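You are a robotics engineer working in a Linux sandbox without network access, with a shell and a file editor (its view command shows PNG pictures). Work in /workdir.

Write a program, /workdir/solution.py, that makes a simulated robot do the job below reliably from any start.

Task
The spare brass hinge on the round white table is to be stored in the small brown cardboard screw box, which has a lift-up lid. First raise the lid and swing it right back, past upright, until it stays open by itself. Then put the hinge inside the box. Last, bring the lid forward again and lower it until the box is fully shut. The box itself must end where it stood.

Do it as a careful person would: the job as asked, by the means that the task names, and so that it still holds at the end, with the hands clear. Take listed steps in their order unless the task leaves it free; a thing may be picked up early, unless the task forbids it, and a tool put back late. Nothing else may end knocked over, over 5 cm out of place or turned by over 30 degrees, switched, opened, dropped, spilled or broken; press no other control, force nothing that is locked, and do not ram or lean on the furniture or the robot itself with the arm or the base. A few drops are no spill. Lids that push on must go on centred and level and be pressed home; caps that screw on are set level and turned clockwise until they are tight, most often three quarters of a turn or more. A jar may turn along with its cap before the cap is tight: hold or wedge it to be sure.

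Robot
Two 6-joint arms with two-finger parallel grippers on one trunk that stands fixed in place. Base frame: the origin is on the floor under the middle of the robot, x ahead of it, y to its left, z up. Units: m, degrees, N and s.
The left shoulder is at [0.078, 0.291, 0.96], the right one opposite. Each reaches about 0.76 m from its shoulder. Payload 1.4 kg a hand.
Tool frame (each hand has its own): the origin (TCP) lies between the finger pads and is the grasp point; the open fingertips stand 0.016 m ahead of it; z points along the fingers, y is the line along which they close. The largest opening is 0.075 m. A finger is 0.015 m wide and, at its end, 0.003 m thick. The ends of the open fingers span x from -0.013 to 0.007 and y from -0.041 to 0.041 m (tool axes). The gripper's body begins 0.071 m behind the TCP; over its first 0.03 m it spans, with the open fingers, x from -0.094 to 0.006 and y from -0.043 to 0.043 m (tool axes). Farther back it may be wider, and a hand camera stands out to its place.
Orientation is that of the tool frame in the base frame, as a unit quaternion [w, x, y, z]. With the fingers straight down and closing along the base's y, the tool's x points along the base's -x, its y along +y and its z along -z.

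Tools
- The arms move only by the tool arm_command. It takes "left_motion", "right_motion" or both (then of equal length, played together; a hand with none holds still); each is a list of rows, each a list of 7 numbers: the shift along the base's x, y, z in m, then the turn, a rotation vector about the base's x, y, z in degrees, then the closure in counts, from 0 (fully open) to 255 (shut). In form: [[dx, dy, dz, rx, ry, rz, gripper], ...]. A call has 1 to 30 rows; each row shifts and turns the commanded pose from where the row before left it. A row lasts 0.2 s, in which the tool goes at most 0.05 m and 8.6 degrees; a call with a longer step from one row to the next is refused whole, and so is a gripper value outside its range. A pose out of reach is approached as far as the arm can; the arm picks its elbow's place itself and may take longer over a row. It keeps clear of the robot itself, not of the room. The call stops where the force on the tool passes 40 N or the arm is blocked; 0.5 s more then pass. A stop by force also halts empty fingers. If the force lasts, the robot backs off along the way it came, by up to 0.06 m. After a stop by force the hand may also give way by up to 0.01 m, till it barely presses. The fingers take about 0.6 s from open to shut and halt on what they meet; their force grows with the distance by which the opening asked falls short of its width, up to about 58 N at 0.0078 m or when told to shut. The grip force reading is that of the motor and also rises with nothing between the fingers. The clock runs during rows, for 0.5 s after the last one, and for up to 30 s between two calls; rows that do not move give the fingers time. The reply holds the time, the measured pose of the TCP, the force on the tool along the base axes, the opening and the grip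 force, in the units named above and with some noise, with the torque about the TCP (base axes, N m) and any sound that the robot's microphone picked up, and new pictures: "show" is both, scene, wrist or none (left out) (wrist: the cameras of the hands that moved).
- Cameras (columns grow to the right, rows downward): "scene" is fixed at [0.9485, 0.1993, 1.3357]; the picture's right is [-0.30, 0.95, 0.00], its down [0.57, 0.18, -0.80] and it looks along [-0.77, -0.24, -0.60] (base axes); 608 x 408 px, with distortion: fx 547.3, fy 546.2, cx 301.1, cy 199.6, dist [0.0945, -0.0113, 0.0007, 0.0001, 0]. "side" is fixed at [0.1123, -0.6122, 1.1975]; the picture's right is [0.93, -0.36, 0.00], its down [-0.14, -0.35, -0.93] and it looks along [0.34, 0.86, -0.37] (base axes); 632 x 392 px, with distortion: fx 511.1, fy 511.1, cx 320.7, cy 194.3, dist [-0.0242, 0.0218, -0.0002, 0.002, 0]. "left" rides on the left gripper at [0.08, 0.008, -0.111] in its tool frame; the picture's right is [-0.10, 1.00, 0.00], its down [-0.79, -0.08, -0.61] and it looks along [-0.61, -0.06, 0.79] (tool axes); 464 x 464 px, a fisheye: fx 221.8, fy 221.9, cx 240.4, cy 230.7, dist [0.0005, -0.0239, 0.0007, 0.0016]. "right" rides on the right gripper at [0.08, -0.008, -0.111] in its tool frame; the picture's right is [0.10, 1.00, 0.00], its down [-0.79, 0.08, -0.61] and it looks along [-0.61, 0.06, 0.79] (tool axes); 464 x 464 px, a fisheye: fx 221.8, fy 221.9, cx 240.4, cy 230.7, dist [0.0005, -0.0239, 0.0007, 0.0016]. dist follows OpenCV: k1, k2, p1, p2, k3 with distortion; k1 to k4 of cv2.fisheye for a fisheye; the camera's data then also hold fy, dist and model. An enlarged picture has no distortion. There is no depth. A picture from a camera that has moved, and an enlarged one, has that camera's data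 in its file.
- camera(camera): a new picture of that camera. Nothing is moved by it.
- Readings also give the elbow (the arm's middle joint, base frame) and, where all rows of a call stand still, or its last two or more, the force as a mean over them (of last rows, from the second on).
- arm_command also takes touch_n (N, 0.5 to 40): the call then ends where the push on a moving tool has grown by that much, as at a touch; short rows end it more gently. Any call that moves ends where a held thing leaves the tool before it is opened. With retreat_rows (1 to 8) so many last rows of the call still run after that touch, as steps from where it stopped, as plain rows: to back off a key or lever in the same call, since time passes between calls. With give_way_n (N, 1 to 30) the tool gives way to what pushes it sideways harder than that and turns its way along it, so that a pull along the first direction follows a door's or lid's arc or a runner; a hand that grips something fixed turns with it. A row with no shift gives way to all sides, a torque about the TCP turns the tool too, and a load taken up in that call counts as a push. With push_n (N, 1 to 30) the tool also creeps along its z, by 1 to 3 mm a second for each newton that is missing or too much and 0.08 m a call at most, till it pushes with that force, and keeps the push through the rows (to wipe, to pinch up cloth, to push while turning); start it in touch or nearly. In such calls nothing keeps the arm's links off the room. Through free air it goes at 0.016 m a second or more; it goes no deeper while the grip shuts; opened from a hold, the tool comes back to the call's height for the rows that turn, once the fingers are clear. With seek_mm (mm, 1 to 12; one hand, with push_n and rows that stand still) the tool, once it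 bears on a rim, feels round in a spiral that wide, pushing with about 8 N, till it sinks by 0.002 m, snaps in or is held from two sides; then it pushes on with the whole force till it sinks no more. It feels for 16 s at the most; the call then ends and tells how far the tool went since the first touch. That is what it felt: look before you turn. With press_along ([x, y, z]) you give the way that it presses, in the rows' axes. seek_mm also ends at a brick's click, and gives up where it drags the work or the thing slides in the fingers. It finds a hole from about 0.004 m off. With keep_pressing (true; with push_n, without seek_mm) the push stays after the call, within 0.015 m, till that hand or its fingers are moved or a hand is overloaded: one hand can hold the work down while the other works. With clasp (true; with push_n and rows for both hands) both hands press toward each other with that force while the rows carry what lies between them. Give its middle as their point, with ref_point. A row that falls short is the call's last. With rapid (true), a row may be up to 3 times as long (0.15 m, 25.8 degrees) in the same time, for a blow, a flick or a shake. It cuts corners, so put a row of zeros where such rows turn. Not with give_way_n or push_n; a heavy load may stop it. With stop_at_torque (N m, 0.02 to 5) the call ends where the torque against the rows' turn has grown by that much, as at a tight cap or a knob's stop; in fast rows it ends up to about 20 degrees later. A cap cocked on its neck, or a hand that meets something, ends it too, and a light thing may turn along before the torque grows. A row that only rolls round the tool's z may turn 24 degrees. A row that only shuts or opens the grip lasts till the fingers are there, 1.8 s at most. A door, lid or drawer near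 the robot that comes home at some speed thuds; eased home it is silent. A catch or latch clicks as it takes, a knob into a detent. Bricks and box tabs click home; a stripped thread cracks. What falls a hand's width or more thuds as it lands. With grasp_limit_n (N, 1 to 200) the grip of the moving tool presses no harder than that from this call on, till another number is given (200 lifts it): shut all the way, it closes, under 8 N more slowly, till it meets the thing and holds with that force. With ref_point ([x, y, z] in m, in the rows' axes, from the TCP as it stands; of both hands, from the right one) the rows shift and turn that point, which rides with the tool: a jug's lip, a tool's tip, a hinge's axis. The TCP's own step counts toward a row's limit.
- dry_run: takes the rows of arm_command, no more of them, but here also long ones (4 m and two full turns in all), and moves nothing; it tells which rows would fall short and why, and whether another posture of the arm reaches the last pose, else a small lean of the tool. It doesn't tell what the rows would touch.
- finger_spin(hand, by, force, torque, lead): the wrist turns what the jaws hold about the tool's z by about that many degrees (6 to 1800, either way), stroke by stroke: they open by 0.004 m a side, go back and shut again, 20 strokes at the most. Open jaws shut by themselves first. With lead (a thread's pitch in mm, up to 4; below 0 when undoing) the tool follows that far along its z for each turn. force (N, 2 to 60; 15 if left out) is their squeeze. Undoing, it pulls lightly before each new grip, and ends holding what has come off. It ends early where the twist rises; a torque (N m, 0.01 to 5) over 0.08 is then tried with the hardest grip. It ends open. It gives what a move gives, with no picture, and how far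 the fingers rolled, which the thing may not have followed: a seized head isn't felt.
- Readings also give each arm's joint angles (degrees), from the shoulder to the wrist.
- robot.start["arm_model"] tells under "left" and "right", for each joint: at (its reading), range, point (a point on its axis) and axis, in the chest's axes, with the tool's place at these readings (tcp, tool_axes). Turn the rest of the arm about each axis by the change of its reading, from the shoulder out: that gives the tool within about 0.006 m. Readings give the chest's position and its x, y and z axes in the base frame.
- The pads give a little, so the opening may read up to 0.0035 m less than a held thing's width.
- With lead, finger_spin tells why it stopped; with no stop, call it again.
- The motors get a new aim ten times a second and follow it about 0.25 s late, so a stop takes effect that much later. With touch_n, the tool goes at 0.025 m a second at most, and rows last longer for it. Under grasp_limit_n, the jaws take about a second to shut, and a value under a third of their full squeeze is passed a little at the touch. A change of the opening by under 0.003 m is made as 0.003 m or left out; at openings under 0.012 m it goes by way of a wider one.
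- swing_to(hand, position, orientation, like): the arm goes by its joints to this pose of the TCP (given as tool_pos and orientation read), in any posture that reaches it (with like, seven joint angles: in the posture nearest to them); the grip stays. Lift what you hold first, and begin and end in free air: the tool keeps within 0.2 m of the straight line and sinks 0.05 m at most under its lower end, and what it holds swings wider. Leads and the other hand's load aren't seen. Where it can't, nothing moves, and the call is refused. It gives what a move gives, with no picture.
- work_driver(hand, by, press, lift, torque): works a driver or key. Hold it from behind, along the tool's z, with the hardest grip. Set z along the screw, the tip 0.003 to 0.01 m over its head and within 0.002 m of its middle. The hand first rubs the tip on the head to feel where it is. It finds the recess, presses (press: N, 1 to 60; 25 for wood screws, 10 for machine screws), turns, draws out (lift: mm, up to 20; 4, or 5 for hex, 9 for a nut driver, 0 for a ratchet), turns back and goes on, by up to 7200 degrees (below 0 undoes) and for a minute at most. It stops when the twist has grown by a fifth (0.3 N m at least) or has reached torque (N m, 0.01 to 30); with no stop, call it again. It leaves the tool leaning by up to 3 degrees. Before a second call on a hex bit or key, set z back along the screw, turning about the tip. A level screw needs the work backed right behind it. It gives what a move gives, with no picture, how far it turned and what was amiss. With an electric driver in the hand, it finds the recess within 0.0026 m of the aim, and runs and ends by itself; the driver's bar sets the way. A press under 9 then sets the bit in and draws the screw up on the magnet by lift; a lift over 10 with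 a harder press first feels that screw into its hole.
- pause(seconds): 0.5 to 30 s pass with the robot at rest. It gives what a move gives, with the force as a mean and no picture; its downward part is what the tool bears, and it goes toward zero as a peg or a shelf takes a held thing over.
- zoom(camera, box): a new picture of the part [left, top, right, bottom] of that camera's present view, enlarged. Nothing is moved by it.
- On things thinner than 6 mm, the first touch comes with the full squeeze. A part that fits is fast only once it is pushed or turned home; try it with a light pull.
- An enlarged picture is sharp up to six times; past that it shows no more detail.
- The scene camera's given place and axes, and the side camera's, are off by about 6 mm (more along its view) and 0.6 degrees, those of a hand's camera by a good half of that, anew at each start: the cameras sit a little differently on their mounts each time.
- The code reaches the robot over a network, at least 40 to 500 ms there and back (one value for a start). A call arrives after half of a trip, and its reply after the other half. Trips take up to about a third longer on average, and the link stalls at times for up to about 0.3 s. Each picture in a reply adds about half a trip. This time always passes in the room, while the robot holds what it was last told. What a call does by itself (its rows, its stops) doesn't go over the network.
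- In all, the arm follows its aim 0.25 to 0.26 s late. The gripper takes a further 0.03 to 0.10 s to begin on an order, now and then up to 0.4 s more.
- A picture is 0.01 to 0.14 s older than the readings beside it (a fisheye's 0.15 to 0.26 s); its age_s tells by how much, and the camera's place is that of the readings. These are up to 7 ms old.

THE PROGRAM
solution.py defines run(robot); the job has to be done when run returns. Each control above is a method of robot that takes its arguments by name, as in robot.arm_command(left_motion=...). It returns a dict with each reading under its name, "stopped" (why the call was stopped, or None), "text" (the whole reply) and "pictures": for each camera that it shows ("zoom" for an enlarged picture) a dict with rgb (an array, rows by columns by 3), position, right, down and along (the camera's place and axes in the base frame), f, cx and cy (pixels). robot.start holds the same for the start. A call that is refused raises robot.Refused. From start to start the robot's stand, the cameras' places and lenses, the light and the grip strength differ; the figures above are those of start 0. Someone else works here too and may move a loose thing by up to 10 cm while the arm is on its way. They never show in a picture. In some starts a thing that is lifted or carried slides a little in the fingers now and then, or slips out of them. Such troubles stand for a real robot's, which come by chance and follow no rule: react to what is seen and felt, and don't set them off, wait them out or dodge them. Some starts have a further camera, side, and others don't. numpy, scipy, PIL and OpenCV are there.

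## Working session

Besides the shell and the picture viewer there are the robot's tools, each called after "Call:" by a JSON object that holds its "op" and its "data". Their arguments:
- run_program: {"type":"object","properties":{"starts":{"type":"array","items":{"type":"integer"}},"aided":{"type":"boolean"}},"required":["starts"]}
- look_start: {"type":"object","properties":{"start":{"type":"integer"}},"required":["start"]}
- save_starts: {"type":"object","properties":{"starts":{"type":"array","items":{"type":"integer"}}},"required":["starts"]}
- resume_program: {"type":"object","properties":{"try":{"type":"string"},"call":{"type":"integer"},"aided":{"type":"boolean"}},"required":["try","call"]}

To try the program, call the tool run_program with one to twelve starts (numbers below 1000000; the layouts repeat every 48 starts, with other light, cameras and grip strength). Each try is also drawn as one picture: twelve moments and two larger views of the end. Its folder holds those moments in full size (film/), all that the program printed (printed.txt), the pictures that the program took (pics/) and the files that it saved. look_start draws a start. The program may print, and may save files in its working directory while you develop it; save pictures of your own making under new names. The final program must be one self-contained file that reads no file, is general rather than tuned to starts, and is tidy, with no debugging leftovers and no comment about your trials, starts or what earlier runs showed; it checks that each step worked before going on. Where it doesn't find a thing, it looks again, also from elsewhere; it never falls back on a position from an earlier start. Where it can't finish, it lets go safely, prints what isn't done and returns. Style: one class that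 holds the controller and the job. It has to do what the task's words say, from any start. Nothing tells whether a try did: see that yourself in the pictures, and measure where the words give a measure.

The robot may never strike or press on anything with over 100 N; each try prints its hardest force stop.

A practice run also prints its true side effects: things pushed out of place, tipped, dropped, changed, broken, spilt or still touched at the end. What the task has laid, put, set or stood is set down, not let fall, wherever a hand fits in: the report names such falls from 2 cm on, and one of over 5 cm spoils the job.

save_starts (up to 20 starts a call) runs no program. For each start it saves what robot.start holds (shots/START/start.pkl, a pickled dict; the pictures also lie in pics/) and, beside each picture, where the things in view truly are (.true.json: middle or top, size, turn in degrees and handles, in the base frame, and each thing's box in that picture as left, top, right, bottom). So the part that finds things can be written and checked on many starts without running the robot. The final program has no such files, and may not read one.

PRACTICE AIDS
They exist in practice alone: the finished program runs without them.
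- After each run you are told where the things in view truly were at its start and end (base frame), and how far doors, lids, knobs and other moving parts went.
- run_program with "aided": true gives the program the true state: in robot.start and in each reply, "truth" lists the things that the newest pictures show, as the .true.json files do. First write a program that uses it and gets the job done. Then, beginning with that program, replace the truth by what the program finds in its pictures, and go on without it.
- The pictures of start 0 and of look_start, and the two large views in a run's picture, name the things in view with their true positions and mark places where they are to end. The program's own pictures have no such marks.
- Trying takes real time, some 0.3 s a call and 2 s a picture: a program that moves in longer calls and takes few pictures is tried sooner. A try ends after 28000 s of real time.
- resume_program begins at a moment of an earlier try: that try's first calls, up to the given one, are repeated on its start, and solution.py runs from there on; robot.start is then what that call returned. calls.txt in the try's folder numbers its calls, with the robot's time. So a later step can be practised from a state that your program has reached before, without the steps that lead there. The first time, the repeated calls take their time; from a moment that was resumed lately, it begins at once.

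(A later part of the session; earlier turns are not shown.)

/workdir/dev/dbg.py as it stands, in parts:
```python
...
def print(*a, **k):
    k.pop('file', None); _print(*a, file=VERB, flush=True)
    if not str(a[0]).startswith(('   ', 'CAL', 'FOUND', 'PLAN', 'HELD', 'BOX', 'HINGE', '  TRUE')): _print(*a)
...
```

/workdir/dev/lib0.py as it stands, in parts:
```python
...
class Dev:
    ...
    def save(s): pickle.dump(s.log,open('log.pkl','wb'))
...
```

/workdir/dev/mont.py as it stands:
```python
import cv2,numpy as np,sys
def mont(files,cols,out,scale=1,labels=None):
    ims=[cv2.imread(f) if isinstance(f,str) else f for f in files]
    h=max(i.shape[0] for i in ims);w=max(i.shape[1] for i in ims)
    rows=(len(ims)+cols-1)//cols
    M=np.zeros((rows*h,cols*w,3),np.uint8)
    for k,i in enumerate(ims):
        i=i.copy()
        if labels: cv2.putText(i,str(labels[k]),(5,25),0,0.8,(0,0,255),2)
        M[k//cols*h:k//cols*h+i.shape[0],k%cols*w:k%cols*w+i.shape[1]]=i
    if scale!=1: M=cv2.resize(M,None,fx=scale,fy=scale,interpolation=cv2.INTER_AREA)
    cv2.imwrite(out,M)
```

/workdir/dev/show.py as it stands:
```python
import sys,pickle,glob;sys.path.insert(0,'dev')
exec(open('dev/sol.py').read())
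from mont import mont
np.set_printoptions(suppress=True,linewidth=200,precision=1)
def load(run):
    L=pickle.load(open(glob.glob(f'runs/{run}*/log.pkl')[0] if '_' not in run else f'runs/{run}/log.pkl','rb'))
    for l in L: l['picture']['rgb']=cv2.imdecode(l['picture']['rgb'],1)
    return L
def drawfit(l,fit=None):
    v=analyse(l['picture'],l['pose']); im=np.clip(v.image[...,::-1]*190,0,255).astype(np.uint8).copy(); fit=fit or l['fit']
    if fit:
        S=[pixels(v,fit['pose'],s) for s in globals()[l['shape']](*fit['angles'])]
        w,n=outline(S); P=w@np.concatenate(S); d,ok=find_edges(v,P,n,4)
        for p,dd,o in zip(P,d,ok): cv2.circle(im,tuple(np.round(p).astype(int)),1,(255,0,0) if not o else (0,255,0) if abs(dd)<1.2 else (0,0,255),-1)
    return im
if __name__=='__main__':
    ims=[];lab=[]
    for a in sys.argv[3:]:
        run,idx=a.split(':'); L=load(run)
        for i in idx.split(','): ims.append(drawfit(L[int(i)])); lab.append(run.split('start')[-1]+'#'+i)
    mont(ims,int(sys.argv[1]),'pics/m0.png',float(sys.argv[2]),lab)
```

```bash
cd /workdir; sed -n 320,742p dev/sol.py
```

```text
def fingertip_pixels(picture, expected):
    """The outermost pixel of either dark finger, or None unless both stand clear and bright-backed."""
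    bright = cv2.GaussianBlur(picture['rgb'].max(2).astype(np.float32), (0, 0), 0.8)
    across = (expected[1] - expected[0]) / (2000 * TIP_CORNER[1])
    upward = np.array([across[1], -across[0]])
    columns, rows = np.arange(-16, 16, 0.1), np.arange(18, -24, -0.1)
    tips = []
    for centre in expected:
        grid = (centre + columns[None, :, None] * across + rows[:, None, None] * upward).astype(np.float32)
        patch = cv2.remap(bright, grid, None, cv2.INTER_LINEAR, borderMode=cv2.BORDER_REPLICATE)
        dark, light = np.percentile(patch[-40:], 10), np.percentile(patch[:150], 60)
        labels = cv2.connectedComponents((patch < (dark + light) / 2).astype(np.uint8))[1]
        finger = labels == np.bincount(labels[-1], minlength=2)[1:].argmax() + 1
        top = np.argmax(finger.sum(1) >= 5)
        if light < 1.5 * dark or not 0 < top < len(rows) - 12 or not 28 <= finger[top + 12].sum() <= 48:
            return None
        tips.append(centre + columns[finger[top + 12]].mean() * across + rows[top] * upward)
    return tips


class HingeJob:
    """Controller of both arms and their cameras, and the job itself."""

    def __init__(self, robot):
        self.robot = robot
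        self.state = robot.start
        self.lenses = robot.start['pictures']
        self.fixed_cameras = [name for name in self.lenses if name not in SIDES]
        self.arms = {hand: self.describe_arm(hand) for hand in SIDES}
        self.box = self.home = self.witness = self.hinge = self.transfer = None
        self.lid, self.lid_known = 0.0, True
        self.setbacks = []
        self.misses = {box_shape: 0, hinge_shape: 0}  # close looks in a row that did not find the thing

    # ---- Kinematics, in the frame of the arms' readings

    def describe_arm(self, hand):
        """An arm's model, its commanded pose and gap, and the corrections found by looking."""
        model = self.state['arm_model'][hand]
        chest = frame(self.state['chest position'], np.transpose(self.state['chest axes']))
        axes = np.array(model['axis'])[JOINTS] @ chest[:3, :3].T
        limits = np.array(model['range'], float)[JOINTS]
        limits[2, 0] = STRAIGHT_ELBOW
        tool = chest @ frame(model['tcp'], np.transpose(model['tool_axes']))
        return SimpleNamespace(
            rest=np.array(model['at'])[JOINTS], limits=limits, axes=axes / norm(axes, axis=1, keepdims=True),
            points=apply(chest, model['point'])[JOINTS], tool=frame(tool[:3, 3], turn(*turn_vector(tool))),
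            aim=self.reading(hand), gap=FULL_GAP, offset=np.zeros(3), twist=np.eye(3), calibrated=False,
            mount=inv(self.reading(hand)) @ camera_pose(self.lenses[hand]), mount_error=np.zeros(3))

    def reading(self, hand):
        rotation = Rotation.from_quat(np.roll(self.state[f'{hand}_orientation'], -1))
        return frame(self.state[f'{hand}_tool_pos'], rotation.as_matrix())

    def forward(self, hand, angles):
        """Tool pose at these joint angles, and its Jacobian."""
        arm = self.arms[hand]
        link, axes, points = np.eye(4), [], []
        for axis, point, angle in zip(arm.axes, arm.points, angles - arm.rest):
            axes.append(link[:3, :3] @ axis)
            points.append(apply(link, point))
            rotation = turn(*axis * angle)
            link = link @ frame(point - rotation @ point, rotation)
        pose = link @ arm.tool
        return pose, np.hstack([np.cross(axes, pose[:3, 3] - points), 0.3 * np.array(axes)]).T

    def solve(self, hand, pose, seed=None):
        """Joint angles for a pose, and how far they keep from their limits (negative: out of reach)."""
        angles = np.array(self.state[f'{hand}_joint angles'])[JOINTS] if seed is None else seed
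        for _ in range(40):
            reached, jacobian = self.forward(hand, angles)
            error = np.r_[pose[:3, 3] - reached[:3, 3], 0.3 * np.radians(turn_vector(pose @ inv(reached)))]
            if norm(error) < 2e-5:
                break
            change = np.degrees(np.linalg.solve(jacobian.T @ jacobian + 1e-4 * np.eye(6), jacobian.T @ error))
            angles = (angles + change * min(1, 20 / abs(change).max()) + 180) % 360 - 180
        low, high = self.arms[hand].limits.T
        return angles, min(*(angles - low), *(high - angles)) if norm(error) < 1e-3 else -90

    def margin(self, hand, *poses):
        """The least room that any joint has left in these true poses."""
        return min(self.solve(hand, self.as_read(hand, pose), self.arms[hand].rest)[1] for pose in poses)

    # ---- Motion; poses are true ones, that is, corrected by the hand's last look

    def tool(self, hand):
        return self.as_true(hand, self.reading(hand))

    def as_true(self, hand, pose):
        arm = self.arms[hand]
        return frame(pose[:3, 3] + arm.offset, arm.twist @ pose[:3, :3])

    def as_read(self, hand, pose):
        arm = self.arms[hand]
        return frame(pose[:3, 3] - arm.offset, arm.twist.T @ pose[:3, :3])

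    def send(self, hand, aims, rest=1):
        """Command the arm through these aims; a stop on the way raises RuntimeError."""
        arm = self.arms[hand]
        closure = round(255 * (1 - arm.gap / FULL_GAP))
        rows = []
        for aim in aims:
            row = step_between(arm.aim, aim)
            count = 1 + int(max(norm(row[:3]) / 0.045, norm(row[3:]) / 8))
            rows += [[*(row / count).tolist(), closure]] * count
            arm.aim = aim
        rows += [[0, 0, 0, 0, 0, 0, closure]] * rest
        for first in range(0, len(rows), 30):
            self.state = self.robot.arm_command(**{f'{hand}_motion': rows[first:first + 30]})
            if self.state['stopped'] or any('out of reach' in key for key in self.state):
                arm.aim = self.reading(hand)
                raise RuntimeError(f"the {hand} arm stopped: {self.state['stopped'] or 'out of reach'}")

    def route(self, hand, poses, step):
        """Aims along straight lines through the poses, which lead each joint by its friction."""
        here = self.reading(hand)
        angles = self.solve(hand, here)[0]
        lead = self.solve(hand, self.arms[hand].aim, angles)[0] - angles
        aims = []
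        for pose in poses:
            goal, first = self.as_read(hand, pose), angles
            last, room = self.solve(hand, goal, first)
            if room < -OVERREACH:
                raise RuntimeError(f'a pose is beyond the reach of the {hand} arm')
            count = 1 + int(max(apart(goal, here)[0] / step, abs(last - first).max() / 6))
            for part in np.arange(1, count + 1) / count:
                seed = first + part * (last - first)
                between = frame((here + part * (goal - here))[:3, 3], self.forward(hand, seed)[0][:3, :3])
                change = self.solve(hand, between, seed)[0] - angles
                lead = np.clip(lead + 2 * change, -JOINT_LAG, JOINT_LAG)
                angles = angles + change
                aims.append(self.forward(hand, angles + lead)[0])
            here = goal
        return aims

    def follow(self, hand, poses, step=0.025):
        self.send(hand, self.route(hand, poses, step))

    def choose(self, plans):
        """The best rated plan whose poses keep the arm off the robot's body, if possible with room to spare.

        Where the same setback keeps coming, the runners-up get their turn.
        """
        ranked = sorted((plan for plan in plans if plan.room > 0), key=lambda plan: -plan.rating)
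        first = self.setbacks[:-1].count(self.setbacks[-1]) % 3 if self.setbacks else 0
        for spare, plan in itertools.product((0.02, 0), ranked[first:10] + ranked[:first]):
            with suppress(RuntimeError, self.robot.Refused):
                aims = self.route(plan.hand, [shift(x=-spare) @ pose for pose in plan.poses], 0.05)
                aims = [self.arms[plan.hand].aim, *aims[::-1][::1 + len(aims) // 30][::-1]]
                rows = [[*step_between(a, b).tolist(), 0] for a, b in zip(aims, aims[1:])]
                if 'fall short' not in ' '.join(self.robot.dry_run(**{f'{plan.hand}_motion': rows})):
                    return plan
        return None

    def settle(self, hand, pose, step=0.01):
        """Go to a pose, and correct what the readings show to be left."""
        aim = pose
        for _ in range(4):
            self.follow(hand, [aim], step)
            error = (pose - self.tool(hand))[:3, 3]
            if norm(error) < 0.003:
                return
            aim = frame(0.6 * error) @ aim

    def lower(self, hand, pose):
        """Sink to a pose in short steps, steering by shoulder and wrist; False if something bears the tool.

        The elbow is left alone: nearly straight, it follows small corrections only by jerks.
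        """
        steering, heights = [0, 1, 3], []
        patience = round(12 * norm((pose[:3, 3] - self.arms[hand].points[1])[:2]))  # steps that friction may hold
        for _ in range(50):
            error = (pose - self.tool(hand))[:3, 3]
            if error[2] > -0.0015:
                return True
            sinking = norm(error[:2]) < 0.0025
            if sinking:
                heights.append(-error[2])
                if len(heights) > patience and heights[-1 - patience] - heights[-1] < 0.002:
                    break
            step = np.r_[np.clip(0.7 * error[:2], -0.003, 0.003), -0.003 if sinking else -0.0007]
            angles = self.solve(hand, self.arms[hand].aim)[0]
            angles[steering] += np.degrees(np.linalg.solve(self.forward(hand, angles)[1][:3, steering], step))
            self.send(hand, [self.forward(hand, angles)[0]])
        return False

    def grip(self, hand, gap):
        self.arms[hand].gap = gap
        self.send(hand, [], rest=6)

    def holding(self, hand):
        return self.arms[hand].gap == 0 and self.state[f'{hand}_finger_gap'] > 0.002

    def raised(self, hand, pose, lift):
        """A pose lifted by this much, or by as much of it as the arm can reach."""
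        while lift > 0 and self.margin(hand, shift(z=lift) @ pose) < 0:
            lift -= 0.01
        return shift(z=max(lift, 0)) @ pose

    def rise(self, hand, height=0.16):
        """Lift the hand straight up to this height over the table."""
        lift = self.box[2, 3] + height - self.tool(hand)[2, 3] if self.box is not None else 0
        if lift > 0.015:
            self.follow(hand, [self.raised(hand, self.tool(hand), lift)], 0.015)

    def withdraw(self, hand):
        """Draw a hand that is down at the work back along its fingers, and up."""
        if self.box is not None and self.tool(hand)[2, 3] < self.box[2, 3] + 0.14:
            self.follow(hand, [self.tool(hand) @ shift(z=-0.055)], 0.008)
            self.rise(hand)

    def by_shoulder(self, hand, ahead, outward, up):
        return self.as_true(hand, frame(self.arms[hand].points[1] + [ahead, SIDES[hand] * outward, up], DOWN))

    def park(self, hand):
        """Take the hand up and to its own side, clear of the work and of the cameras' view."""
        pose = self.by_shoulder(hand, 0.2, 0.06, 0.04)
        if apart(self.tool(hand), pose)[0] > 0.04:
            with suppress(RuntimeError):
                self.rise(hand)
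            self.follow(hand, [pose])

    # ---- Seeing

    def eye(self, camera):
        """True pose of a camera."""
        if camera not in SIDES:
            return camera_pose(self.lenses[camera])
        arm = self.arms[camera]
        return self.tool(camera) @ frame(arm.mount_error) @ arm.mount

    def view_of(self, camera, picture):
        pose = camera_pose(picture)
        if camera in SIDES:
            pose = self.tool(camera) @ frame(self.arms[camera].mount_error) @ inv(self.reading(camera)) @ pose
        return analyse(picture, pose)

    def enlarge(self, camera, spots, border):
        """An enlarged view round these pixels, or None if they lie outside the camera's picture."""
        lens = self.lenses[camera]
        low, high = spots.min(0), spots.max(0)
        room = min((high - low).max() * (0.5 + border), 0.63 * lens['f'])
        low, high = (np.clip((low + high) / 2 + way * room, 0, lens['rgb'].shape[1::-1]) for way in (-1, 1))
        centre = np.array([lens['cx'], lens['cy']])
        extent = np.maximum(centre - low, high - centre)
        extent *= min(1, WIDEST_ZOOM * lens['f'] / norm(extent))
        low, high = (np.clip(corner, centre - extent, centre + extent).astype(int) for corner in (low, high))
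        if (high - low).min() < max(room, 12):
            return None
        reply = self.robot.zoom(camera=camera, box=[*low.tolist(), *high.tolist()])
        return self.view_of(camera, reply['pictures']['zoom'])

    def come_to_rest(self):
        self.state = self.robot.pause(seconds=0.5)

    def aim_at(self, camera, pose, points, border):
        return self.enlarge(camera, project(self.lenses[camera], apply(inv(self.eye(camera)) @ pose, points)), border)

    def calibrate(self, hand, spot):
        """Measure where the hand's camera really sits, from the fingertips seen against the table."""
        arm = self.arms[hand]
        if arm.calibrated:
            return
        arm.gap = FULL_GAP
        tips = np.array([TIP_CORNER * [1, -1, 1], TIP_CORNER])
        toward_shoulder = (arm.points[1] - spot) * [1, 1, 0]
        heading = turn_between(-toward_shoulder, np.array([1.0, 0, 0])).T
        for back, aside in itertools.product((0.05, 0.09, 0.01), (0, 0.04, -0.04)):
            pose = frame(spot + heading @ [-back, aside * SIDES[hand], 0.15], heading @ DOWN)
            if self.margin(hand, pose) < 5:
                continue
            self.follow(hand, [pose])
            self.come_to_rest()
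            view = self.aim_at(hand, self.tool(hand), tips, 0.22)
            found = fingertip_pixels(view.picture, pixels(view, self.tool(hand), tips))
            if found is None:
                continue
            eye = inv(self.tool(hand)) @ view.pose
            lines = [eye[:3, :3] @ sight_line(view.picture, pixel) for pixel in found]
            across = [np.eye(3) - np.outer(line, line) for line in lines]
            misses = np.concatenate([plane @ (tip - eye[:3, 3]) for plane, tip in zip(across, tips)])
            error = np.linalg.lstsq(np.vstack(across), misses, rcond=None)[0]
            if norm(np.vstack(across) @ error - misses) < 0.0007 and norm(error) < 0.022:
                arm.mount_error, arm.calibrated = error, True
                return
        raise RuntimeError(f'the {hand} camera did not show its fingertips clearly')

    def correct(self, hand, seen, true):
        """Correct an arm's readings so that a thing seen at one pose lies at its true one."""
        arm, tool = self.arms[hand], true @ inv(seen) @ self.tool(hand)
        arm.offset = tool[:3, 3] - self.reading(hand)[:3, 3]
        arm.twist = tool[:3, :3] @ self.reading(hand)[:3, :3].T

    def survey(self, camera, shape, choices):
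        """Fit a shape to each brown patch that a camera sees; choices are guesses at the shape's own angles.

        A known box is left out of the picture, and is the reference for what a hand's camera sees.
        """
        self.come_to_rest()
        box = self.box is not None and self.track(
            camera, box_shape, self.box, [(self.lid,)], (4, 45 if camera in SIDES else 20))
        hidden = (box.pose, box_shape(*box.angles)) if box else (None, [])
        whole = self.view_of(camera, self.robot.camera(camera=camera)['pictures'][camera])
        lean = 4 if camera in SIDES else 0.7
        spread = [lean, lean, 15, 30, 30, 30] + [10] * len(choices[0])
        for patch in blobs(blacked_out(whole, *hidden), 5)[:6]:
            view = self.enlarge(camera, patch[:, 0], 0.3)
            view = view and blacked_out(view, *hidden)
            for hull in sorted(blobs(view, 15), key=cv2.contourArea)[-1:] if view else ():
                guesses = [(pose, angles) for angles in choices for pose in blob_poses(view, hull, shape(*angles))]
                fit = best_fit(view, shape, guesses, spread, 20)
                if fit and fit.share > CLEAR_SHARE and fit.purity > 0.7 and fit.pose[2, 2] > 0.98:
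                    if camera in SIDES:
                        fit.pose = self.box @ inv(box.pose) @ fit.pose if box else levelled(fit.pose, view.pose[:3, 3])
                    yield fit

    def search(self, shape, choices, heights):
        """Look from place to place for a thing that stands between two heights; gives the camera and the fit.

        A doubtful fit is taken only if the next cameras do no better. Where close looks keep missing
        the thing, the first cameras are passed over.
        """
        found = []
        passed = max(self.misses[shape] - 2, 0) % 6
        for number, camera in enumerate(itertools.islice(self.viewpoints(), passed, None)):
            found += [(camera, fit) for fit in self.survey(camera, shape, choices)
                      if heights[0] < fit.pose[2, 3] < heights[1]]
            found.sort(key=lambda item: -item[1].share * item[1].purity)
            if found and found[0][1].purity > 0.9 - 0.04 * number:
                break
        for hand in SIDES:
            self.park(hand)
        return found[0] if found else (None, None)

    def track(self, camera, shape, pose, choices=((),), stray=(4, 20), hidden=None):
        """Look for a thing near a pose, which may be off by about stray (degrees, millimetres), more after a miss."""
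        self.come_to_rest()
        stray = (4, 45) if self.misses[shape] else stray
        corners = np.concatenate([solid for angles in choices for solid in shape(*angles)])
        view = self.aim_at(camera, pose, corners, 0.1 + stray[1] / 100)
        if view is None:
            return None
        if hidden:
            view = blacked_out(view, *hidden)
        reach = 2 * int(stray[1] / 1000 * view.picture['f'] / norm(pose[:3, 3] - view.pose[:3, 3]) + 1)
        spread = [stray[0]] * 3 + [stray[1]] * 3 + [20] * len(choices[0])
        fit = best_fit(view, shape, [(pose, angles) for angles in choices], spread, reach)
        return fit if fit and fit.share > 0.35 and fit.purity > 0.65 else None

    def viewpoints(self):
        """The cameras to search with: the fixed ones, the parked hands', and then the hands' from elsewhere."""
        yield from self.fixed_cameras
        for hand in SIDES:
            self.park(hand)
            yield hand
        for hand in SIDES:
            for ahead, outward in ((0.25, -0.12), (0.33, -0.2), (0.35, 0.0)):
                with suppress(RuntimeError):
                    self.follow(hand, [self.by_shoulder(hand, ahead, outward, -0.05)])
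                yield hand
            self.park(hand)

    def find_box(self):
        """Follow the box by the fixed camera that found it; search afresh where close looks keep missing it."""
        lids = [(lid,) for lid in ([self.lid] if self.lid_known else LID_ANGLES)]
        if self.box is None or self.misses[box_shape] > 1:
            self.box = None
            for arm in self.arms.values():
                arm.offset, arm.twist = np.zeros(3), np.eye(3)
            camera, fit = self.search(box_shape, lids, self.state['chest position'][2] - WORK_DEPTHS)
            if not fit:
                raise RuntimeError('the box was not found')
            self.box = self.home = levelled(fit.pose)
            self.witness = camera if camera in self.fixed_cameras else None
        elif self.witness:
            fit = self.track(self.witness, box_shape, self.box, lids, (2, 20))
            if fit and fit.share > CLEAR_SHARE:
                self.box = self.on_table(fit.pose)

    def on_table(self, pose):
        return shift(z=self.home[2, 3] - pose[2, 3]) @ levelled(pose)

    def find_hinge(self):
        fit = self.search(hinge_shape, [()], self.box[2, 3] + TABLE_DOUBT)[1]
        if not fit:
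            raise RuntimeError('the hinge was not found')
        self.hinge = self.on_table(fit.pose)

    def see_box(self, hand, lids=None, stray=(4, 20), hidden=None):
        """Correct a hand by a look at the box, and measure the lid's angle."""
        fit = self.track(hand, box_shape, self.box, [(lid,) for lid in lids or [self.lid]], stray, hidden)
        if not fit:
            self.misses[box_shape] += 1
            raise RuntimeError('the box was not seen where it was expected')
        self.misses[box_shape] = 0
        self.correct(hand, fit.pose, self.box)
        self.lid = fit.angles[0]

    def see_hinge(self, hand, stray=(4, 20)):
        """Follow the hinge by a look from a hand, and correct that hand's height and tilt by it."""
        fit = self.track(hand, hinge_shape, self.hinge, stray=stray, hidden=(self.box, box_shape(self.lid)))
        if not fit or fit.pose[2, 2] < 0.98 or apart(fit.pose, self.hinge)[1] > 3 * stray[0]:
            self.misses[hinge_shape] += 1
            raise RuntimeError('the hinge no longer lay where it had been seen')
        self.misses[hinge_shape] = 0
        self.hinge = self.on_table(fit.pose)
        self.correct(hand, fit.pose, self.hinge)

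    def hinge_in_box(self, plan):
        """Look into the box from above for a broad patch of brass; the screws there are narrow."""
        hand = plan.hand
        self.rise(hand)
        self.follow(hand, [self.raised(hand, self.box @ shift(z=0.08) @ plan.bed @ plan.grasp, 0.04)])
        self.see_box(hand)
        view = self.aim_at(hand, self.box, box_shape(0)[0], 0.1)
        x, y = np.meshgrid(np.arange(-28, 29), np.arange(-48, 49))
        floor = np.column_stack([x.ravel() / 1000, y.ravel() / 1000, np.full(x.size, SCREWS_TOP)])
        spots = pixels(view, self.box, floor).T[::-1]
        brown, bright = (map_coordinates(layer, spots, order=1).reshape(x.shape) for layer in (view.brown, view.bright))
        brass = ((brown > 0.5) | (bright > 0.8)).astype(np.uint8)
        return cv2.morphologyEx(brass, cv2.MORPH_OPEN, np.ones((9, 9), np.uint8)).mean() > BRASS_SHARE
```

```bash
cd /workdir; head -c 9000 runs/042_start12/verbose.txt; echo; cat runs/042_start12/printed.txt | head -30; cat dev/dbg.py; cat dev/m24.py
```

```text
   go l t=2 [ 277.7  350.8 1000.1] err [-1.5  1.   1.9] [ 0.5 -0.2  0.2] lag [-0.2  0.4  0.4 -0.5 -0.1 -0.4] Fz 0.6 gap 0.075
   fit#0 box n=31 share 0.18 purity 1.00 [0.1]
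   fit#1 box n=63 share 0.53 purity 0.89 [39.4]
   fit#2 box n=26 share 0.17 purity 0.74 [-4.9]
   fit#3 box n=21 share 0.28 purity 1.00 [0.]
   fit#4 box n=22 share 0.21 purity 0.96 [-0.7]
   fit#5 box n=51 share 0.23 purity 0.98 [-0.]
   go r t=10 [ 277.1 -349.5 1000.1] err [ 0.7 -2.2  2.4] [-0.5 -0.1  0. ] lag [-0.  -0.8  0.2 -0.  -0.7 -0.1] Fz -3.8 gap 0.075
   fit#6 box n=156 share 0.99 purity 0.99 [-0.9]
   fit#7 box n=40 share 0.45 purity 0.85 [-1.7]
   fit#8 box n=40 share 0.28 purity 0.95 [-0.9]
FOUND box right [491.  59. 718.] [ 0.   0.  26.8] 0.99 0.99
BOX [0.491, 0.059, 0.718] yaw 26.8 0.0 None off [0. 0.]
   dry 1 ['every row is in reach']
STROKE left (70, 68) 29
   go l t=16 [-39.6 220.5 150. ] err [ 0.4  1.  -0. ] [ 0.1  0.1 -0. ] lag [ 0.4  0.7 -0.4 -0.5 -0.3  0.5] Fz 0.5 gap 0.075
CAL left [-1.1  0.9 -1.3]
   go l t=21 [ 48.6 114.9 108.7] err [ 8.5 -4.4 30.7] [-4.2 -5.9 -2.1] lag [ 0.1  3.1  0.2  3.8  2.7 -0. ] Fz 12.5 gap 0.0741
   fit#9 box n=85 share 0.40 purity 0.92 [0.5]
   corr left [25.2  1.7  3. ] [-7.2 -1.1 -0.6] tot [21.7 12.9  3. ] [-5.9 -4.2 -0.6]
   go l t=25 [48.6 84.9 78.7] err [39.2 -3.4 49.6] [ -6.1 -12.4   2.7] lag [2.2 4.9 1.3 8.3 0.5 1.5] Fz 16.2 gap 0.0738
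   go l t=28 [25.1 86.9 48.9] err [57.4 -7.6 70.6] [ -8.8 -19.7   4.6] lag [ 2.7  6.7  1.2 12.7 -0.6  3. ] Fz 24.2 gap 0.0731
   go l t=32 [ 4.7 90.2 24.4] err [ 73.3 -12.6  86.5] [-11.5 -26.9   5.8] lag [ 3.1  7.2  1.8 18.6 -1.5  5.1] Fz 27.2 gap 0.0728
   go l t=37 [-12.9  94.6   5. ] err [ 45.1 -14.   49.5] [ -7.5 -14.7   2.7] lag [ 1.7  4.8  1.2 10.3 -0.7  2.3] Fz 20.2 gap 0.0736
   fit#10 box n=133 share 0.60 purity 0.94 [0.5]
   corr left [ 12.3 -31.3 -10.6] [ 8.   1.  -1.4] tot [46.8 -9.5 -7.6] [ 0.7  0.3 -2.1]
   go l t=40 [48.6 69.9 78.7] err [  7.1 -19.9 -26.6] [  4.  -10.7   0.5] lag [-4.3 -4.   1.8  3.4 -9.   7.7] Fz -19.9 gap 0.075
   go l t=42 [44.3 81.8 94.6] err [  8.3 -34.9 -45.4] [  6.  -13.6   0.4] lag [0. 0. 0. 0. 0. 0.] Fz 3.6 gap 0.0743
   FAIL swing_lid the left arm stopped: stopped in row 6 (left hand): the force on the tool passed its limit at 40 N (the readings are from after the stop); the commanded pose is now the measured one
Setback: the left arm stopped: stopped in row 6 (left hand): the force on the tool passed its limit at 40 N (the readings are from after the stop); the commanded pose is now the measured one.
   go l t=45 [42.6 96.1 71.6] err [  6.6 -49.  -22.9] [ 1.6 -3.7 -0.1] lag [0. 0. 0. 0. 0. 0.] Fz 3.7 gap 0.0743
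   go l t=46 [ 49.2  47.2 160. ] err [  -1.6   -6.6 -111.7] [ 6.  -3.7  0.5] lag [0. 0. 0. 0. 0. 0.] Fz -1.8 gap 0.0746
   go l t=47 [-21.3 327.  275. ] err [  78.3 -288.8 -219.9] [-59.6 -11.5  16. ] lag [0. 0. 0. 0. 0. 0.] Fz 1.5 gap 0.075
   FAIL let_go the left arm stopped: stopped in row 3 (left hand): the force on the tool passed its limit at 46 N (the readings are from after the stop); the commanded pose is now the measured one
Setback: the left arm stopped: stopped in row 3 (left hand): the force on the tool passed its limit at 46 N (the readings are from after the stop); the commanded pose is now the measured one.
   go l t=50 [37.7 83.5 81.3] err [-11.7   2.3  -6.7] [ 0.9  2.4 -0.8] lag [-0.6 -0.9 -0.3 -1.1  0.4 -0.4] Fz -3.3 gap 0.075
   go l t=52 [ 26.   85.8 160. ] err [-7.6  2.7 -6.8] [ 0.9  1.5 -0.2] lag [-0.4 -0.8 -1.3 -0.4  0.4 -0.3] Fz -3.3 gap 0.075
   go l t=57 [-21.3 327.  275. ] err [-9.3  2.3 -7.1] [1.3 2.1 1.4] lag [-0.4  0.6 -2.5 -0.  -0.3 -1.8] Fz -2.2 gap 0.075
  TRUE let go lid [-0.0] [4.1] box [[0.454, 0.078, 0.745], 119.0, 0] hinge [[0.512, -0.069, 0.723], 89.0, 0]
BOX [0.491, 0.059, 0.718] yaw 26.8 0.5 None off [0. 0.]
   dry 1 ['every row is in reach']
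STROKE left (70, 68) 16
CAL left [-1.1  0.9 -1.3]
   go l t=63 [ 48.7 114.9 109.3] err [-9.9  1.7 -5.4] [ 0.1  1.7 -1.7] lag [ 0.1  0.  -0.6 -2.2  1.2  1.6] Fz 2.6 gap 0.075
   fit#11 box n=141 share 0.92 purity 0.97 [-1.1]
   corr left [ -1.1 -11.3  -1.5] [1.9 1.2 0.4] tot [ 50.9 -20.1  -9.1] [ 1.8  2.3 -1.6]
   go l t=66 [48.6 84.9 78.7] err [-9.9  1.7 -6.1] [ 0.1  2.  -1.8] lag [ 0.1 -0.1 -0.5 -2.2  2.1  1.3] Fz 3.0 gap 0.075
   go l t=67 [54.6 83.8 82.3] err [-10.4   3.4  -6.1] [ 0.1  1.8 -1.4] lag [-0.1 -1.5 -1.1 -1.1  1.9  1. ] Fz -2.6 gap 0.075
   go l t=68 [57.2 82.4 83.8] err [-8.8  1.1 -4.8] [-0.2  1.2 -1.5] lag [ 0.1 -1.5 -0.8 -0.8  1.8  0.9] Fz -2.5 gap 0.075
   fit#12 box n=168 share 0.90 purity 0.94 [-1.3]
   corr left [ 0.1 -0.5 -1.4] [0.1 0.1 0.1] tot [ 51.3 -20.5 -10.5] [ 1.8  2.4 -1.5]
   go l t=71 [48.6 69.9 78.7] err [-8.   0.9 -1.3] [-0.2  0.8 -1.5] lag [ 0.1 -0.4 -0.2 -0.9  1.8  0.9] Fz 1.3 gap 0.075
   go l t=72 [53.4 69.3 79.4] err [-5.9  0.6 -1. ] [-0.1  0.8 -1.3] lag [-0.3 -0.6 -0.6 -0.6  1.5  0.9] Fz 0.0 gap 0.075
   go l t=74 [48.6 44.9 78.7] err [-8.9  0.3 -5.9] [-0.2  1.5 -1.7] lag [-0.1 -0.5 -0.4 -0.4  2.   0.3] Fz 2.4 gap 0.075
   go l t=84 [-85.   43.  137.1] err [-11.7   1.6  -7.3] [ 0.2  2.2 -1.5] lag [-0.6 -1.5 -0.3  1.5  1.6 -0.8] Fz 2.6 gap 0.075
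   go l t=87 [-71.5 103.3 150.5] err [-12.4   1.4  -6.2] [ 0.4  2.1 -1.2] lag [-1.  -2.  -0.8  1.2  0.5 -0.6] Fz -2.7 gap 0.075
   go l t=90 [ 10.6  94.3 151. ] err [-9.8  0.5 -6.4] [ 0.3  2.7 -0.6] lag [-0.1 -0.3 -0.9 -0.5  1.5 -0.5] Fz 1.0 gap 0.075
   fit#13 box n=71 share 0.97 purity 1.00 [-1.1]
   corr left [-19.1  18.3   4.3] [0.9 0.  5.4] tot [ 26.  -12.7  -6.2] [2.5 3.  3.9]
   FAIL swing_lid the lid stood at -1 degrees
Setback: the lid stood at -1 degrees.
   go l t=96 [-41.3 333.6 276.4] err [-9.6  0.8 -5.8] [1.3 2.3 1.3] lag [-0.9  0.5 -2.1 -0.4 -0.4 -2.1] Fz -2.1 gap 0.075
  TRUE let go lid [-0.0] [4.1] box [[0.461, 0.068, 0.745], 113.0, 0] hinge [[0.512, -0.069, 0.723], 89.0, 0]
BOX [0.491, 0.059, 0.718] yaw 26.8 -1.1 None off [0. 0.]
   dry 1 ['every row is in reach']
STROKE left (70, 68) 23
CAL left [-1.1  0.9 -1.3]
   go l t=102 [ 48.3 114.9 107.2] err [-9.4  1.4 -4.6] [ 0.3  1.9 -1.6] lag [ 0.   0.4 -0.2 -4.2  0.9  2.6] Fz 4.5 gap 0.075
   fit#14 box n=144 share 0.92 purity 0.97 [-1.2]
   corr left [ 3.7 -1.3 -1.9] [-1.1 -0.2  1.2] tot [ 29.9 -12.2  -8.1] [1.6 2.4 5.1]
   go l t=105 [48.6 84.9 78.7] err [-10.4   1.1  -4.3] [-0.2  1.7 -1.6] lag [-0.1  0.2 -0.7 -2.   1.8  1.2] Fz 2.0 gap 0.075
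   go l t=106 [54.8 84.2 81.2] err [-8.5  1.2 -3.5] [-0.1  1.4 -1.4] lag [-0.4 -1.1 -0.6 -1.9  1.6  1.3] Fz -0.6 gap 0.075
   fit#15 box n=165 share 0.89 purity 0.93 [-1.3]
   corr left [ 0.8 -0.6 -1.8] [ 0.2 -0.1 -0.3] tot [ 30.9 -12.3  -9.9] [1.7 2.4 4.8]
   go l t=109 [48.6 69.9 78.7] err [-10.9   1.2  -1.8] [-0.2  1.3 -1.9] lag [-0.1 -0.3 -0.2 -1.9  1.9  1.4] Fz 0.6 gap 0.075
   go l t=110 [55.2 69.1 79.8] err [-8.4  0.4 -1.9] [-0.1  1.1 -1.6] lag [-0.5  0.3 -0.7 -1.6  1.6  1.2] Fz 2.8 gap 0.075
   go l t=112 [48.6 44.9 78.7] err [-11.4   3.8  -5.4] [-0.   1.8 -1.8] lag [ 0.1  0.2 -1.2 -1.5  2.1  1.2] Fz 1.6 gap 0.075
   go l t=121 [-85.   43.  137.1] err [-10.8   2.1  -7.1] [ 0.5  2.4 -1.2] lag [-0.5 -0.6 -0.3  0.1  1.3 -0.5] Fz 2.0 gap 0.075
   go l t=124 [-71.5 103.3 150.5] err [-9.1  1.8 -6.7] [ 0.6  1.8 -1.4] lag [-0.6 -1.6  0.2 -1.3  0.5  0.8] Fz -1.8 gap 0.075
   go l t=127 [ 10.6  94.3 151. ] err [-10.9   2.5  -4.9] [-0.1  2.4 -0.4] lag [ 0.1  0.5 -1.7 -0.3  1.5 -0.3] Fz 0.6 gap 0.075
   fit#16 box n=64 share 0.88 purity 0.98 [-1.]
   corr left [-11.7  11.9   3.5] [0.6 0.  4.2] tot [15.1 -7.  -6.4] [2.2 2.7 9.1]
   FAIL swing_lid the lid stood at -1 degrees
Setback: the lid stood at -1 degrees.
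   go l t=133 [-48.5 343.6 276.2] err [-11.8   3.9  -4.7] [0.8 1.7 1.2] lag [-0.3  0.3 -2.9 -0.1 -0.3 -1.5] Fz -2.2 gap 0.075
  TRUE let go lid [-0.0] [4.1] box [[0.463, 0.059, 0.745], 107.0, 0] hinge [[0.512, -0.069, 0.723], 89.0, 0]
BOX [0.491, 0.059, 0.718] yaw 26.8 -1.0 None off [0. 0.]
   dry 1 ['every row is in reach']
STROKE left (70, 62) 21
CAL left [-1.1  0.9 -1.3]
   go l t=139 [ 48.4 114.9 107.3] err [-10.7   1.5  -7.7] [ 0.5  2.  -1.4] lag [-0.1 -0.  -0.2 -4.3  0.3  3. ] Fz 2.3 gap 0.075
   fit#17 box n=141 share 0.93 purity 0.95 [-1.1]
   corr left [ 1.6  2.5 -1. ] [-0.6 -0.2  1. ] tot [15.4 -4.  -7.3] [ 1.7  2.4 10.1]
   go l t=142 [48.6 84.9 78.7] err [-10.1   2.9  -6.7] [ 0.1  1.7 -1.7] lag [ 0.1  0.  -0.4 -3.4  1.6  2.6] Fz 3.8 gap 0.075
   go l t=143 [54.6 83.1 82.7] err [-15.1   4.8  -8.4] [-0.1  3.1 -1.5] lag [-0.3 -1.4 -1.5 -2.8  1.9  1.6] Fz 0.2 gap 0.075
   go l t=145 [60.1 81.3 85.3] err [-20.9   6.6  -9.1] [ 0.3  4.8 -1.7] lag [-0.4 -1.  -2.  -4.7  2.   2. ] Fz -2.7 gap 0.075
   go l t=146 [65.7 79.5 86.7] err [-27.2   8.8  -9. ] [ 0.2  6.8 -2. ] lag [-0.4 -0.4 -2.6 -6.5  2.7  2.1] Fz 3.2 gap 0.075
   fit#18 box n=180 share 0.93 purity 0.94 [-1.2]
   corr left [ 3.4 -0.4 -1.5] [ 0.2  0.1 -0.3] tot [18.6 -2.9 -8.8] [1.8 2.5 9.8]
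   go l t=149 [48.6 69.9 78.7] err [-11.    1.6  -4.6] [ 0.3  1.9 -1.7] lag [-0.2 -0.6  0.3 -3.5  1.5  2.1
STROKE left (70, 68) 29
Setback: the left arm stopped: stopped in row 6 (left hand): the force on the tool passed its limit at 40 N (the readings are from after the stop); the commanded pose is now the measured one.
Setback: the left arm stopped: stopped in row 3 (left hand): the force on the tool passed its limit at 46 N (the readings are from after the stop); the commanded pose is now the measured one.
STROKE left (70, 68) 16
Setback: the lid stood at -1 degrees.
STROKE left (70, 68) 23
Setback: the lid stood at -1 degrees.
STROKE left (70, 62) 21
LID 150.1
Setback: the right arm stopped: stopped in row 7 (right hand): the held thing left the tool; the commanded pose is now the measured one.
Setback: the right arm stopped: stopped in row 20 (right hand): the held thing left the tool; the commanded pose is now the measured one.
STROKE left (70, 68) 23
LID -0.7
The hinge is in the shut box.


# ======== development wrapper ========
import pickle, traceback, time
np.set_printoptions(suppress=True, linewidth=200, precision=1)
LOG = []
VERB = open('verbose.txt', 'w'); _print = print
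def print(*a, **k):
    k.pop('file', None); _print(*a, file=VERB, flush=True)
    if not str(a[0]).startswith(('   ', 'CAL', 'FOUND', 'PLAN', 'HELD', 'BOX', 'HINGE', '  TRUE')): _print(*a)
_best_fit = best_fit
def best_fit(view, shape, guesses, spread, reach):
    fit = _best_fit(view, shape, guesses, spread, reach)
    LOG.append(dict(picture={k: (cv2.imencode('.png', v)[1] if k == 'rgb' else v) for k, v in view.picture.items()}, pose=view.pose, shape=shape.__name__, guesses=guesses, spread=spread, reach=reach, fit=fit and vars(fit), tag=JOB.stack[:]))
    if fit: print('   fit#%d %s n=%d share %.2f purity %.2f' % (len(LOG) - 1, shape.__name__[:-6], fit.count, fit.share, fit.purity), fit.angles)
    return fit
class Dbg(HingeJob):
    stack = []
    def truth(s, tag=''):
        if 'truth' not in s.robot.start: return
        T = {}
        for c in [c for c in s.lenses if c not in SIDES]:
            for t in s.robot.camera(camera=c)['truth']: T.setdefault(t['name'], t)
            if 'hinge' in T and 'brown screw box' in T: break
        g = lambda n, *k: [T[n].get(x) for x in k] if n in T else None
        print('  TRUE', tag, 'lid', g('screw box lid', 'now'), g('screw box flap', 'now'), 'box', g('brown screw box', 'centre', 'yaw', 'tilt'), 'hinge', g('hinge', 'centre', 'yaw', 'tilt'))
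    def correct(s, hand, seen, true):
        a = s.tool(hand); super().correct(hand, seen, true); b = s.tool(hand)
        print('   corr', hand, s.box[:3, :3].T @ (b - a)[:3, 3] * 1000, s.box[:3, :3].T @ turn_vector(b @ inv(a)), 'tot', s.arms[hand].offset * 1000, turn_vector(s.arms[hand].twist))
    def follow(s, hand, poses, step=0.025):
        try: super().follow(hand, poses, step)
        finally:
            B = s.box if s.box is not None else np.eye(4); t = s.tool(hand); q = s.solve(hand, s.reading(hand))[0]
            print('   go %s t=%.0f' % (hand[0], s.state['time_s']), apply(inv(B), poses[-1][:3, 3]) * 1000, 'err', B[:3, :3].T @ (t - poses[-1])[:3, 3] * 1000, B[:3, :3].T @ turn_vector(t @ inv(poses[-1])), 'lag', np.round(s.solve(hand, s.arms[hand].aim, q)[0] - q, 1), 'Fz', s.state[hand + '_wrist_force'][2], 'gap', s.state[hand + '_finger_gap'])
    def lower(s, hand, pose):
        out = []; send = s.send
        def spy(*a, **k):
            try: send(*a, **k)
            finally: out.append('%.1f,%.0f,%.0f' % tuple(s.box[:3, :3].T @ (s.tool(hand) - pose)[:3, 3] * 1000))
        s.send = spy
        try: r = super().lower(hand, pose)
        finally: del s.send; print('   low', ' '.join(out), 'Fz', s.state[hand + '_wrist_force'][2])
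        return r
    def aim_at(s, *a):
        v = super().aim_at(*a); s.lastview = v; return v
    def keep(s, tag):
        v = s.lastview
        LOG.append(dict(picture={k: (cv2.imencode('.png', x)[1] if k == 'rgb' else x) for k, x in v.picture.items()}, pose=v.pose, shape='box_shape', fit=None, box=s.box, tag=[tag])); print('   keep#%d' % (len(LOG) - 1))
    def choose(s, plans):
        dr = s.robot.dry_run; n = []
        class R:
            Refused = s.robot.Refused
            def dry_run(self, **k):
                r = dr(**k); n.append(r['text'][:110]); return r
        robot, s.robot = s.robot, R()
        try: return super().choose(plans)
        finally: s.robot = robot; print('   dry', len(n), n[:3])
EMPTY = False
def _wrap(name, show):
    f = getattr(Dbg, name)
    def g(s, *a, **k):
        s.stack.append(name)
        try:
            r = f(s, *a, **k); show(s, r, *a, **k); return r
        except RuntimeError as e:
            print('   FAIL', name, e); raise
        finally: s.stack.pop()
    setattr(Dbg, name, g)
_wrap('search', lambda s, r, *a, **k: r[1] and print('FOUND', a[0].__name__[:3], r[0], np.round(r[1].pose[:3, 3] * 1000), turn_vector(r[1].pose), round(r[1].share, 2), round(r[1].purity, 2)))
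def _p(T): return '%s yaw %.1f' % (np.round(T[:3, 3], 3).tolist(), np.degrees(np.arctan2(T[1, 0], T[0, 0])))
def _g(G): return '%s %s' % (G[:3, 3] * 1000, turn_vector(G[:3, :3] @ DOWN))
_wrap('find_box', lambda s, r: print('BOX', _p(s.box), round(s.lid, 1), s.witness, 'off', np.round(apart(s.box, s.home) * [1000, 1], 1)))
_wrap('find_hinge', lambda s, r, *a, **k: print('HINGE', _p(s.hinge)))
_wrap('calibrate', lambda s, r, h, *a: print('CAL', h, s.arms[h].mount_error * 1000))
_wrap('plan_stroke', lambda s, r, *a: print('STROKE', r.hand, r.leans, round(r.room)))
_wrap('plan_transfer', lambda s, r: print('PLAN', r and (r.hand, _g(r.grasp), turn_vector(r.bed), round(r.room))))
_wrap('swing_lid', lambda s, r, *a, **k: (print('LID', round(s.lid, 1)), s.truth()))
_wrap('see_grasp', lambda s, r, p: print('HELD', _g(p.held), s.state[p.hand + '_finger_gap']))
_wrap('pick_hinge', lambda s, r, *a: s.truth('picked'))
_wrap('put_hinge', lambda s, r, p, *a: s.truth('put'))
_wrap('hinge_in_box', lambda s, r, p: (print('   BRASS', r), s.keep('inside' if s.transfer else 'empty')))
_wrap('let_go', lambda s, r: s.box is not None and s.truth('let go'))
_wrap('plan_push', lambda s, r, *a: print('PUSH', a[0], r.hand, turn_vector(inv(s.box) @ r.poses[0] @ frame(rotation=DOWN)), round(r.room)))
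_wrap('draw_hinge_near', lambda s, r: s.truth('drawn'))
def run(robot):
    global JOB
    JOB = Dbg(robot)
    try: MAIN(JOB)
    except Exception: print(traceback.format_exc()[-500:])
    pickle.dump(LOG, open('log.pkl', 'wb'))
def MAIN(j): j.run()

def MAIN(j):
    j.fixed_cameras = []
    j.run()
```

```bash
cd /workdir; ls runs/042_start12 runs/042_start12/film; head -40 runs/042_start12/calls.txt | cut -c1-220; python3 dev/show.py 4 0.7 042_start12:6,9,10,11,12,13,17,18
```

```text
runs/042_start12:
calls.txt
film
film.png
log.pkl
pics
printed.txt
solution.py
verbose.txt

runs/042_start12/film:
00_0s.png
01_22s.png
02_57s.png
03_81s.png
04_119s.png
05_150s.png
06_197s.png
07_247s.png
08_321s.png
09_379s.png
10_462s.png
11_468s.png
1 2.4 s arm_command
2 3.5 s pause
3 3.6 s camera
4 3.9 s zoom
5 4.4 s zoom
6 4.9 s zoom
7 5.4 s zoom
8 5.9 s zoom
9 6.3 s zoom
10 9.6 s arm_command
11 10.7 s pause
12 11.0 s camera
13 11.2 s zoom
14 11.7 s zoom
15 12.2 s zoom
16 13.2 s dry_run
17 15.6 s arm_command
18 16.7 s pause
19 16.8 s zoom
20 21.1 s arm_command
21 22.3 s pause
22 22.5 s zoom
23 25.1 s arm_command
24 28.4 s arm_command
25 32.3 s arm_command
26 36.7 s arm_command
27 37.8 s pause
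28 37.9 s zoom
29 40.2 s arm_command
30 41.9 s arm_command
31 43.0 s pause
32 44.6 s arm_command
33 46.0 s arm_command
34 47.1 s arm_command
35 48.2 s pause
36 50.5 s arm_command
37 52.5 s arm_command
38 56.8 s arm_command
39 56.9 s camera
40 57.6 s dry_run
```

View /workdir/pics/m0.png

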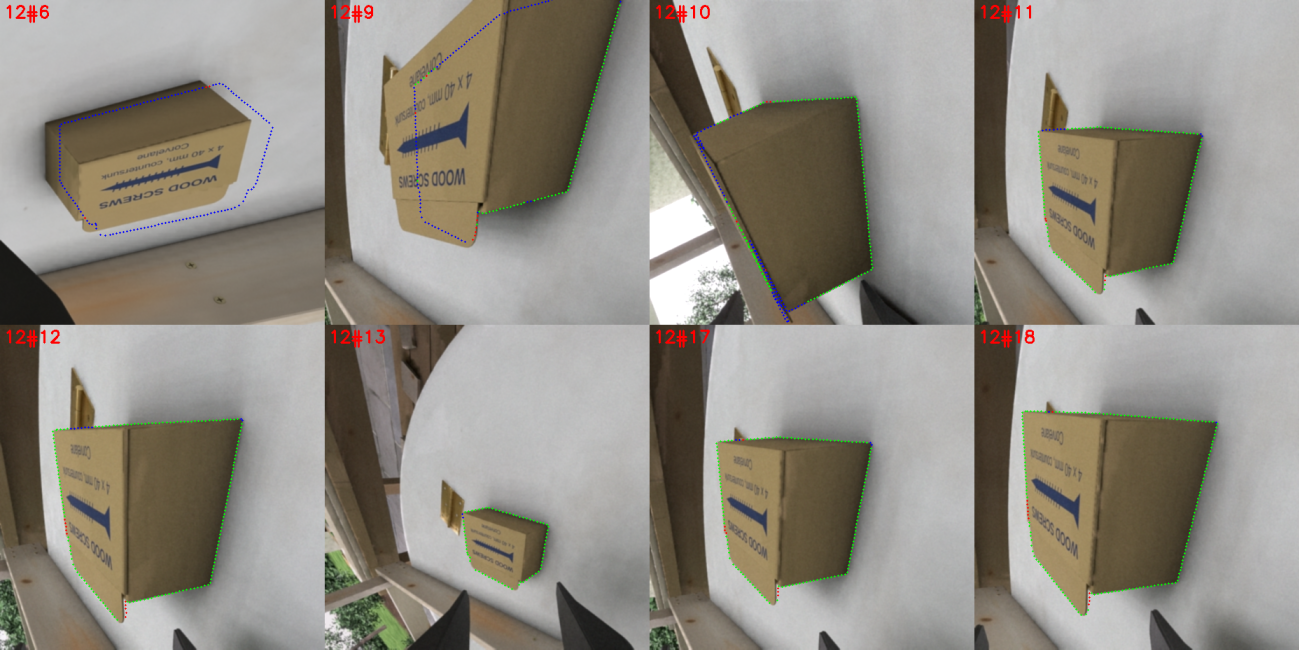

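```bash
cd /workdir; python3 -c "
from PIL import Image
ims=[Image.open('runs/042_start12/film/'+n) for n in ['00_0s.png','01_22s.png','03_81s.png','05_150s.png']]
print([i.size for i in ims])
w,h=ims[0].size
o=Image.new('RGB',(2*w,2*h))
for k,i in enumerate(ims): o.paste(i,((k%2)*w,(k//2)*h))
o.save('pics/m1.png')"
```

```text
[(640, 400), (640, 400), (640, 400), (640, 400)]
```

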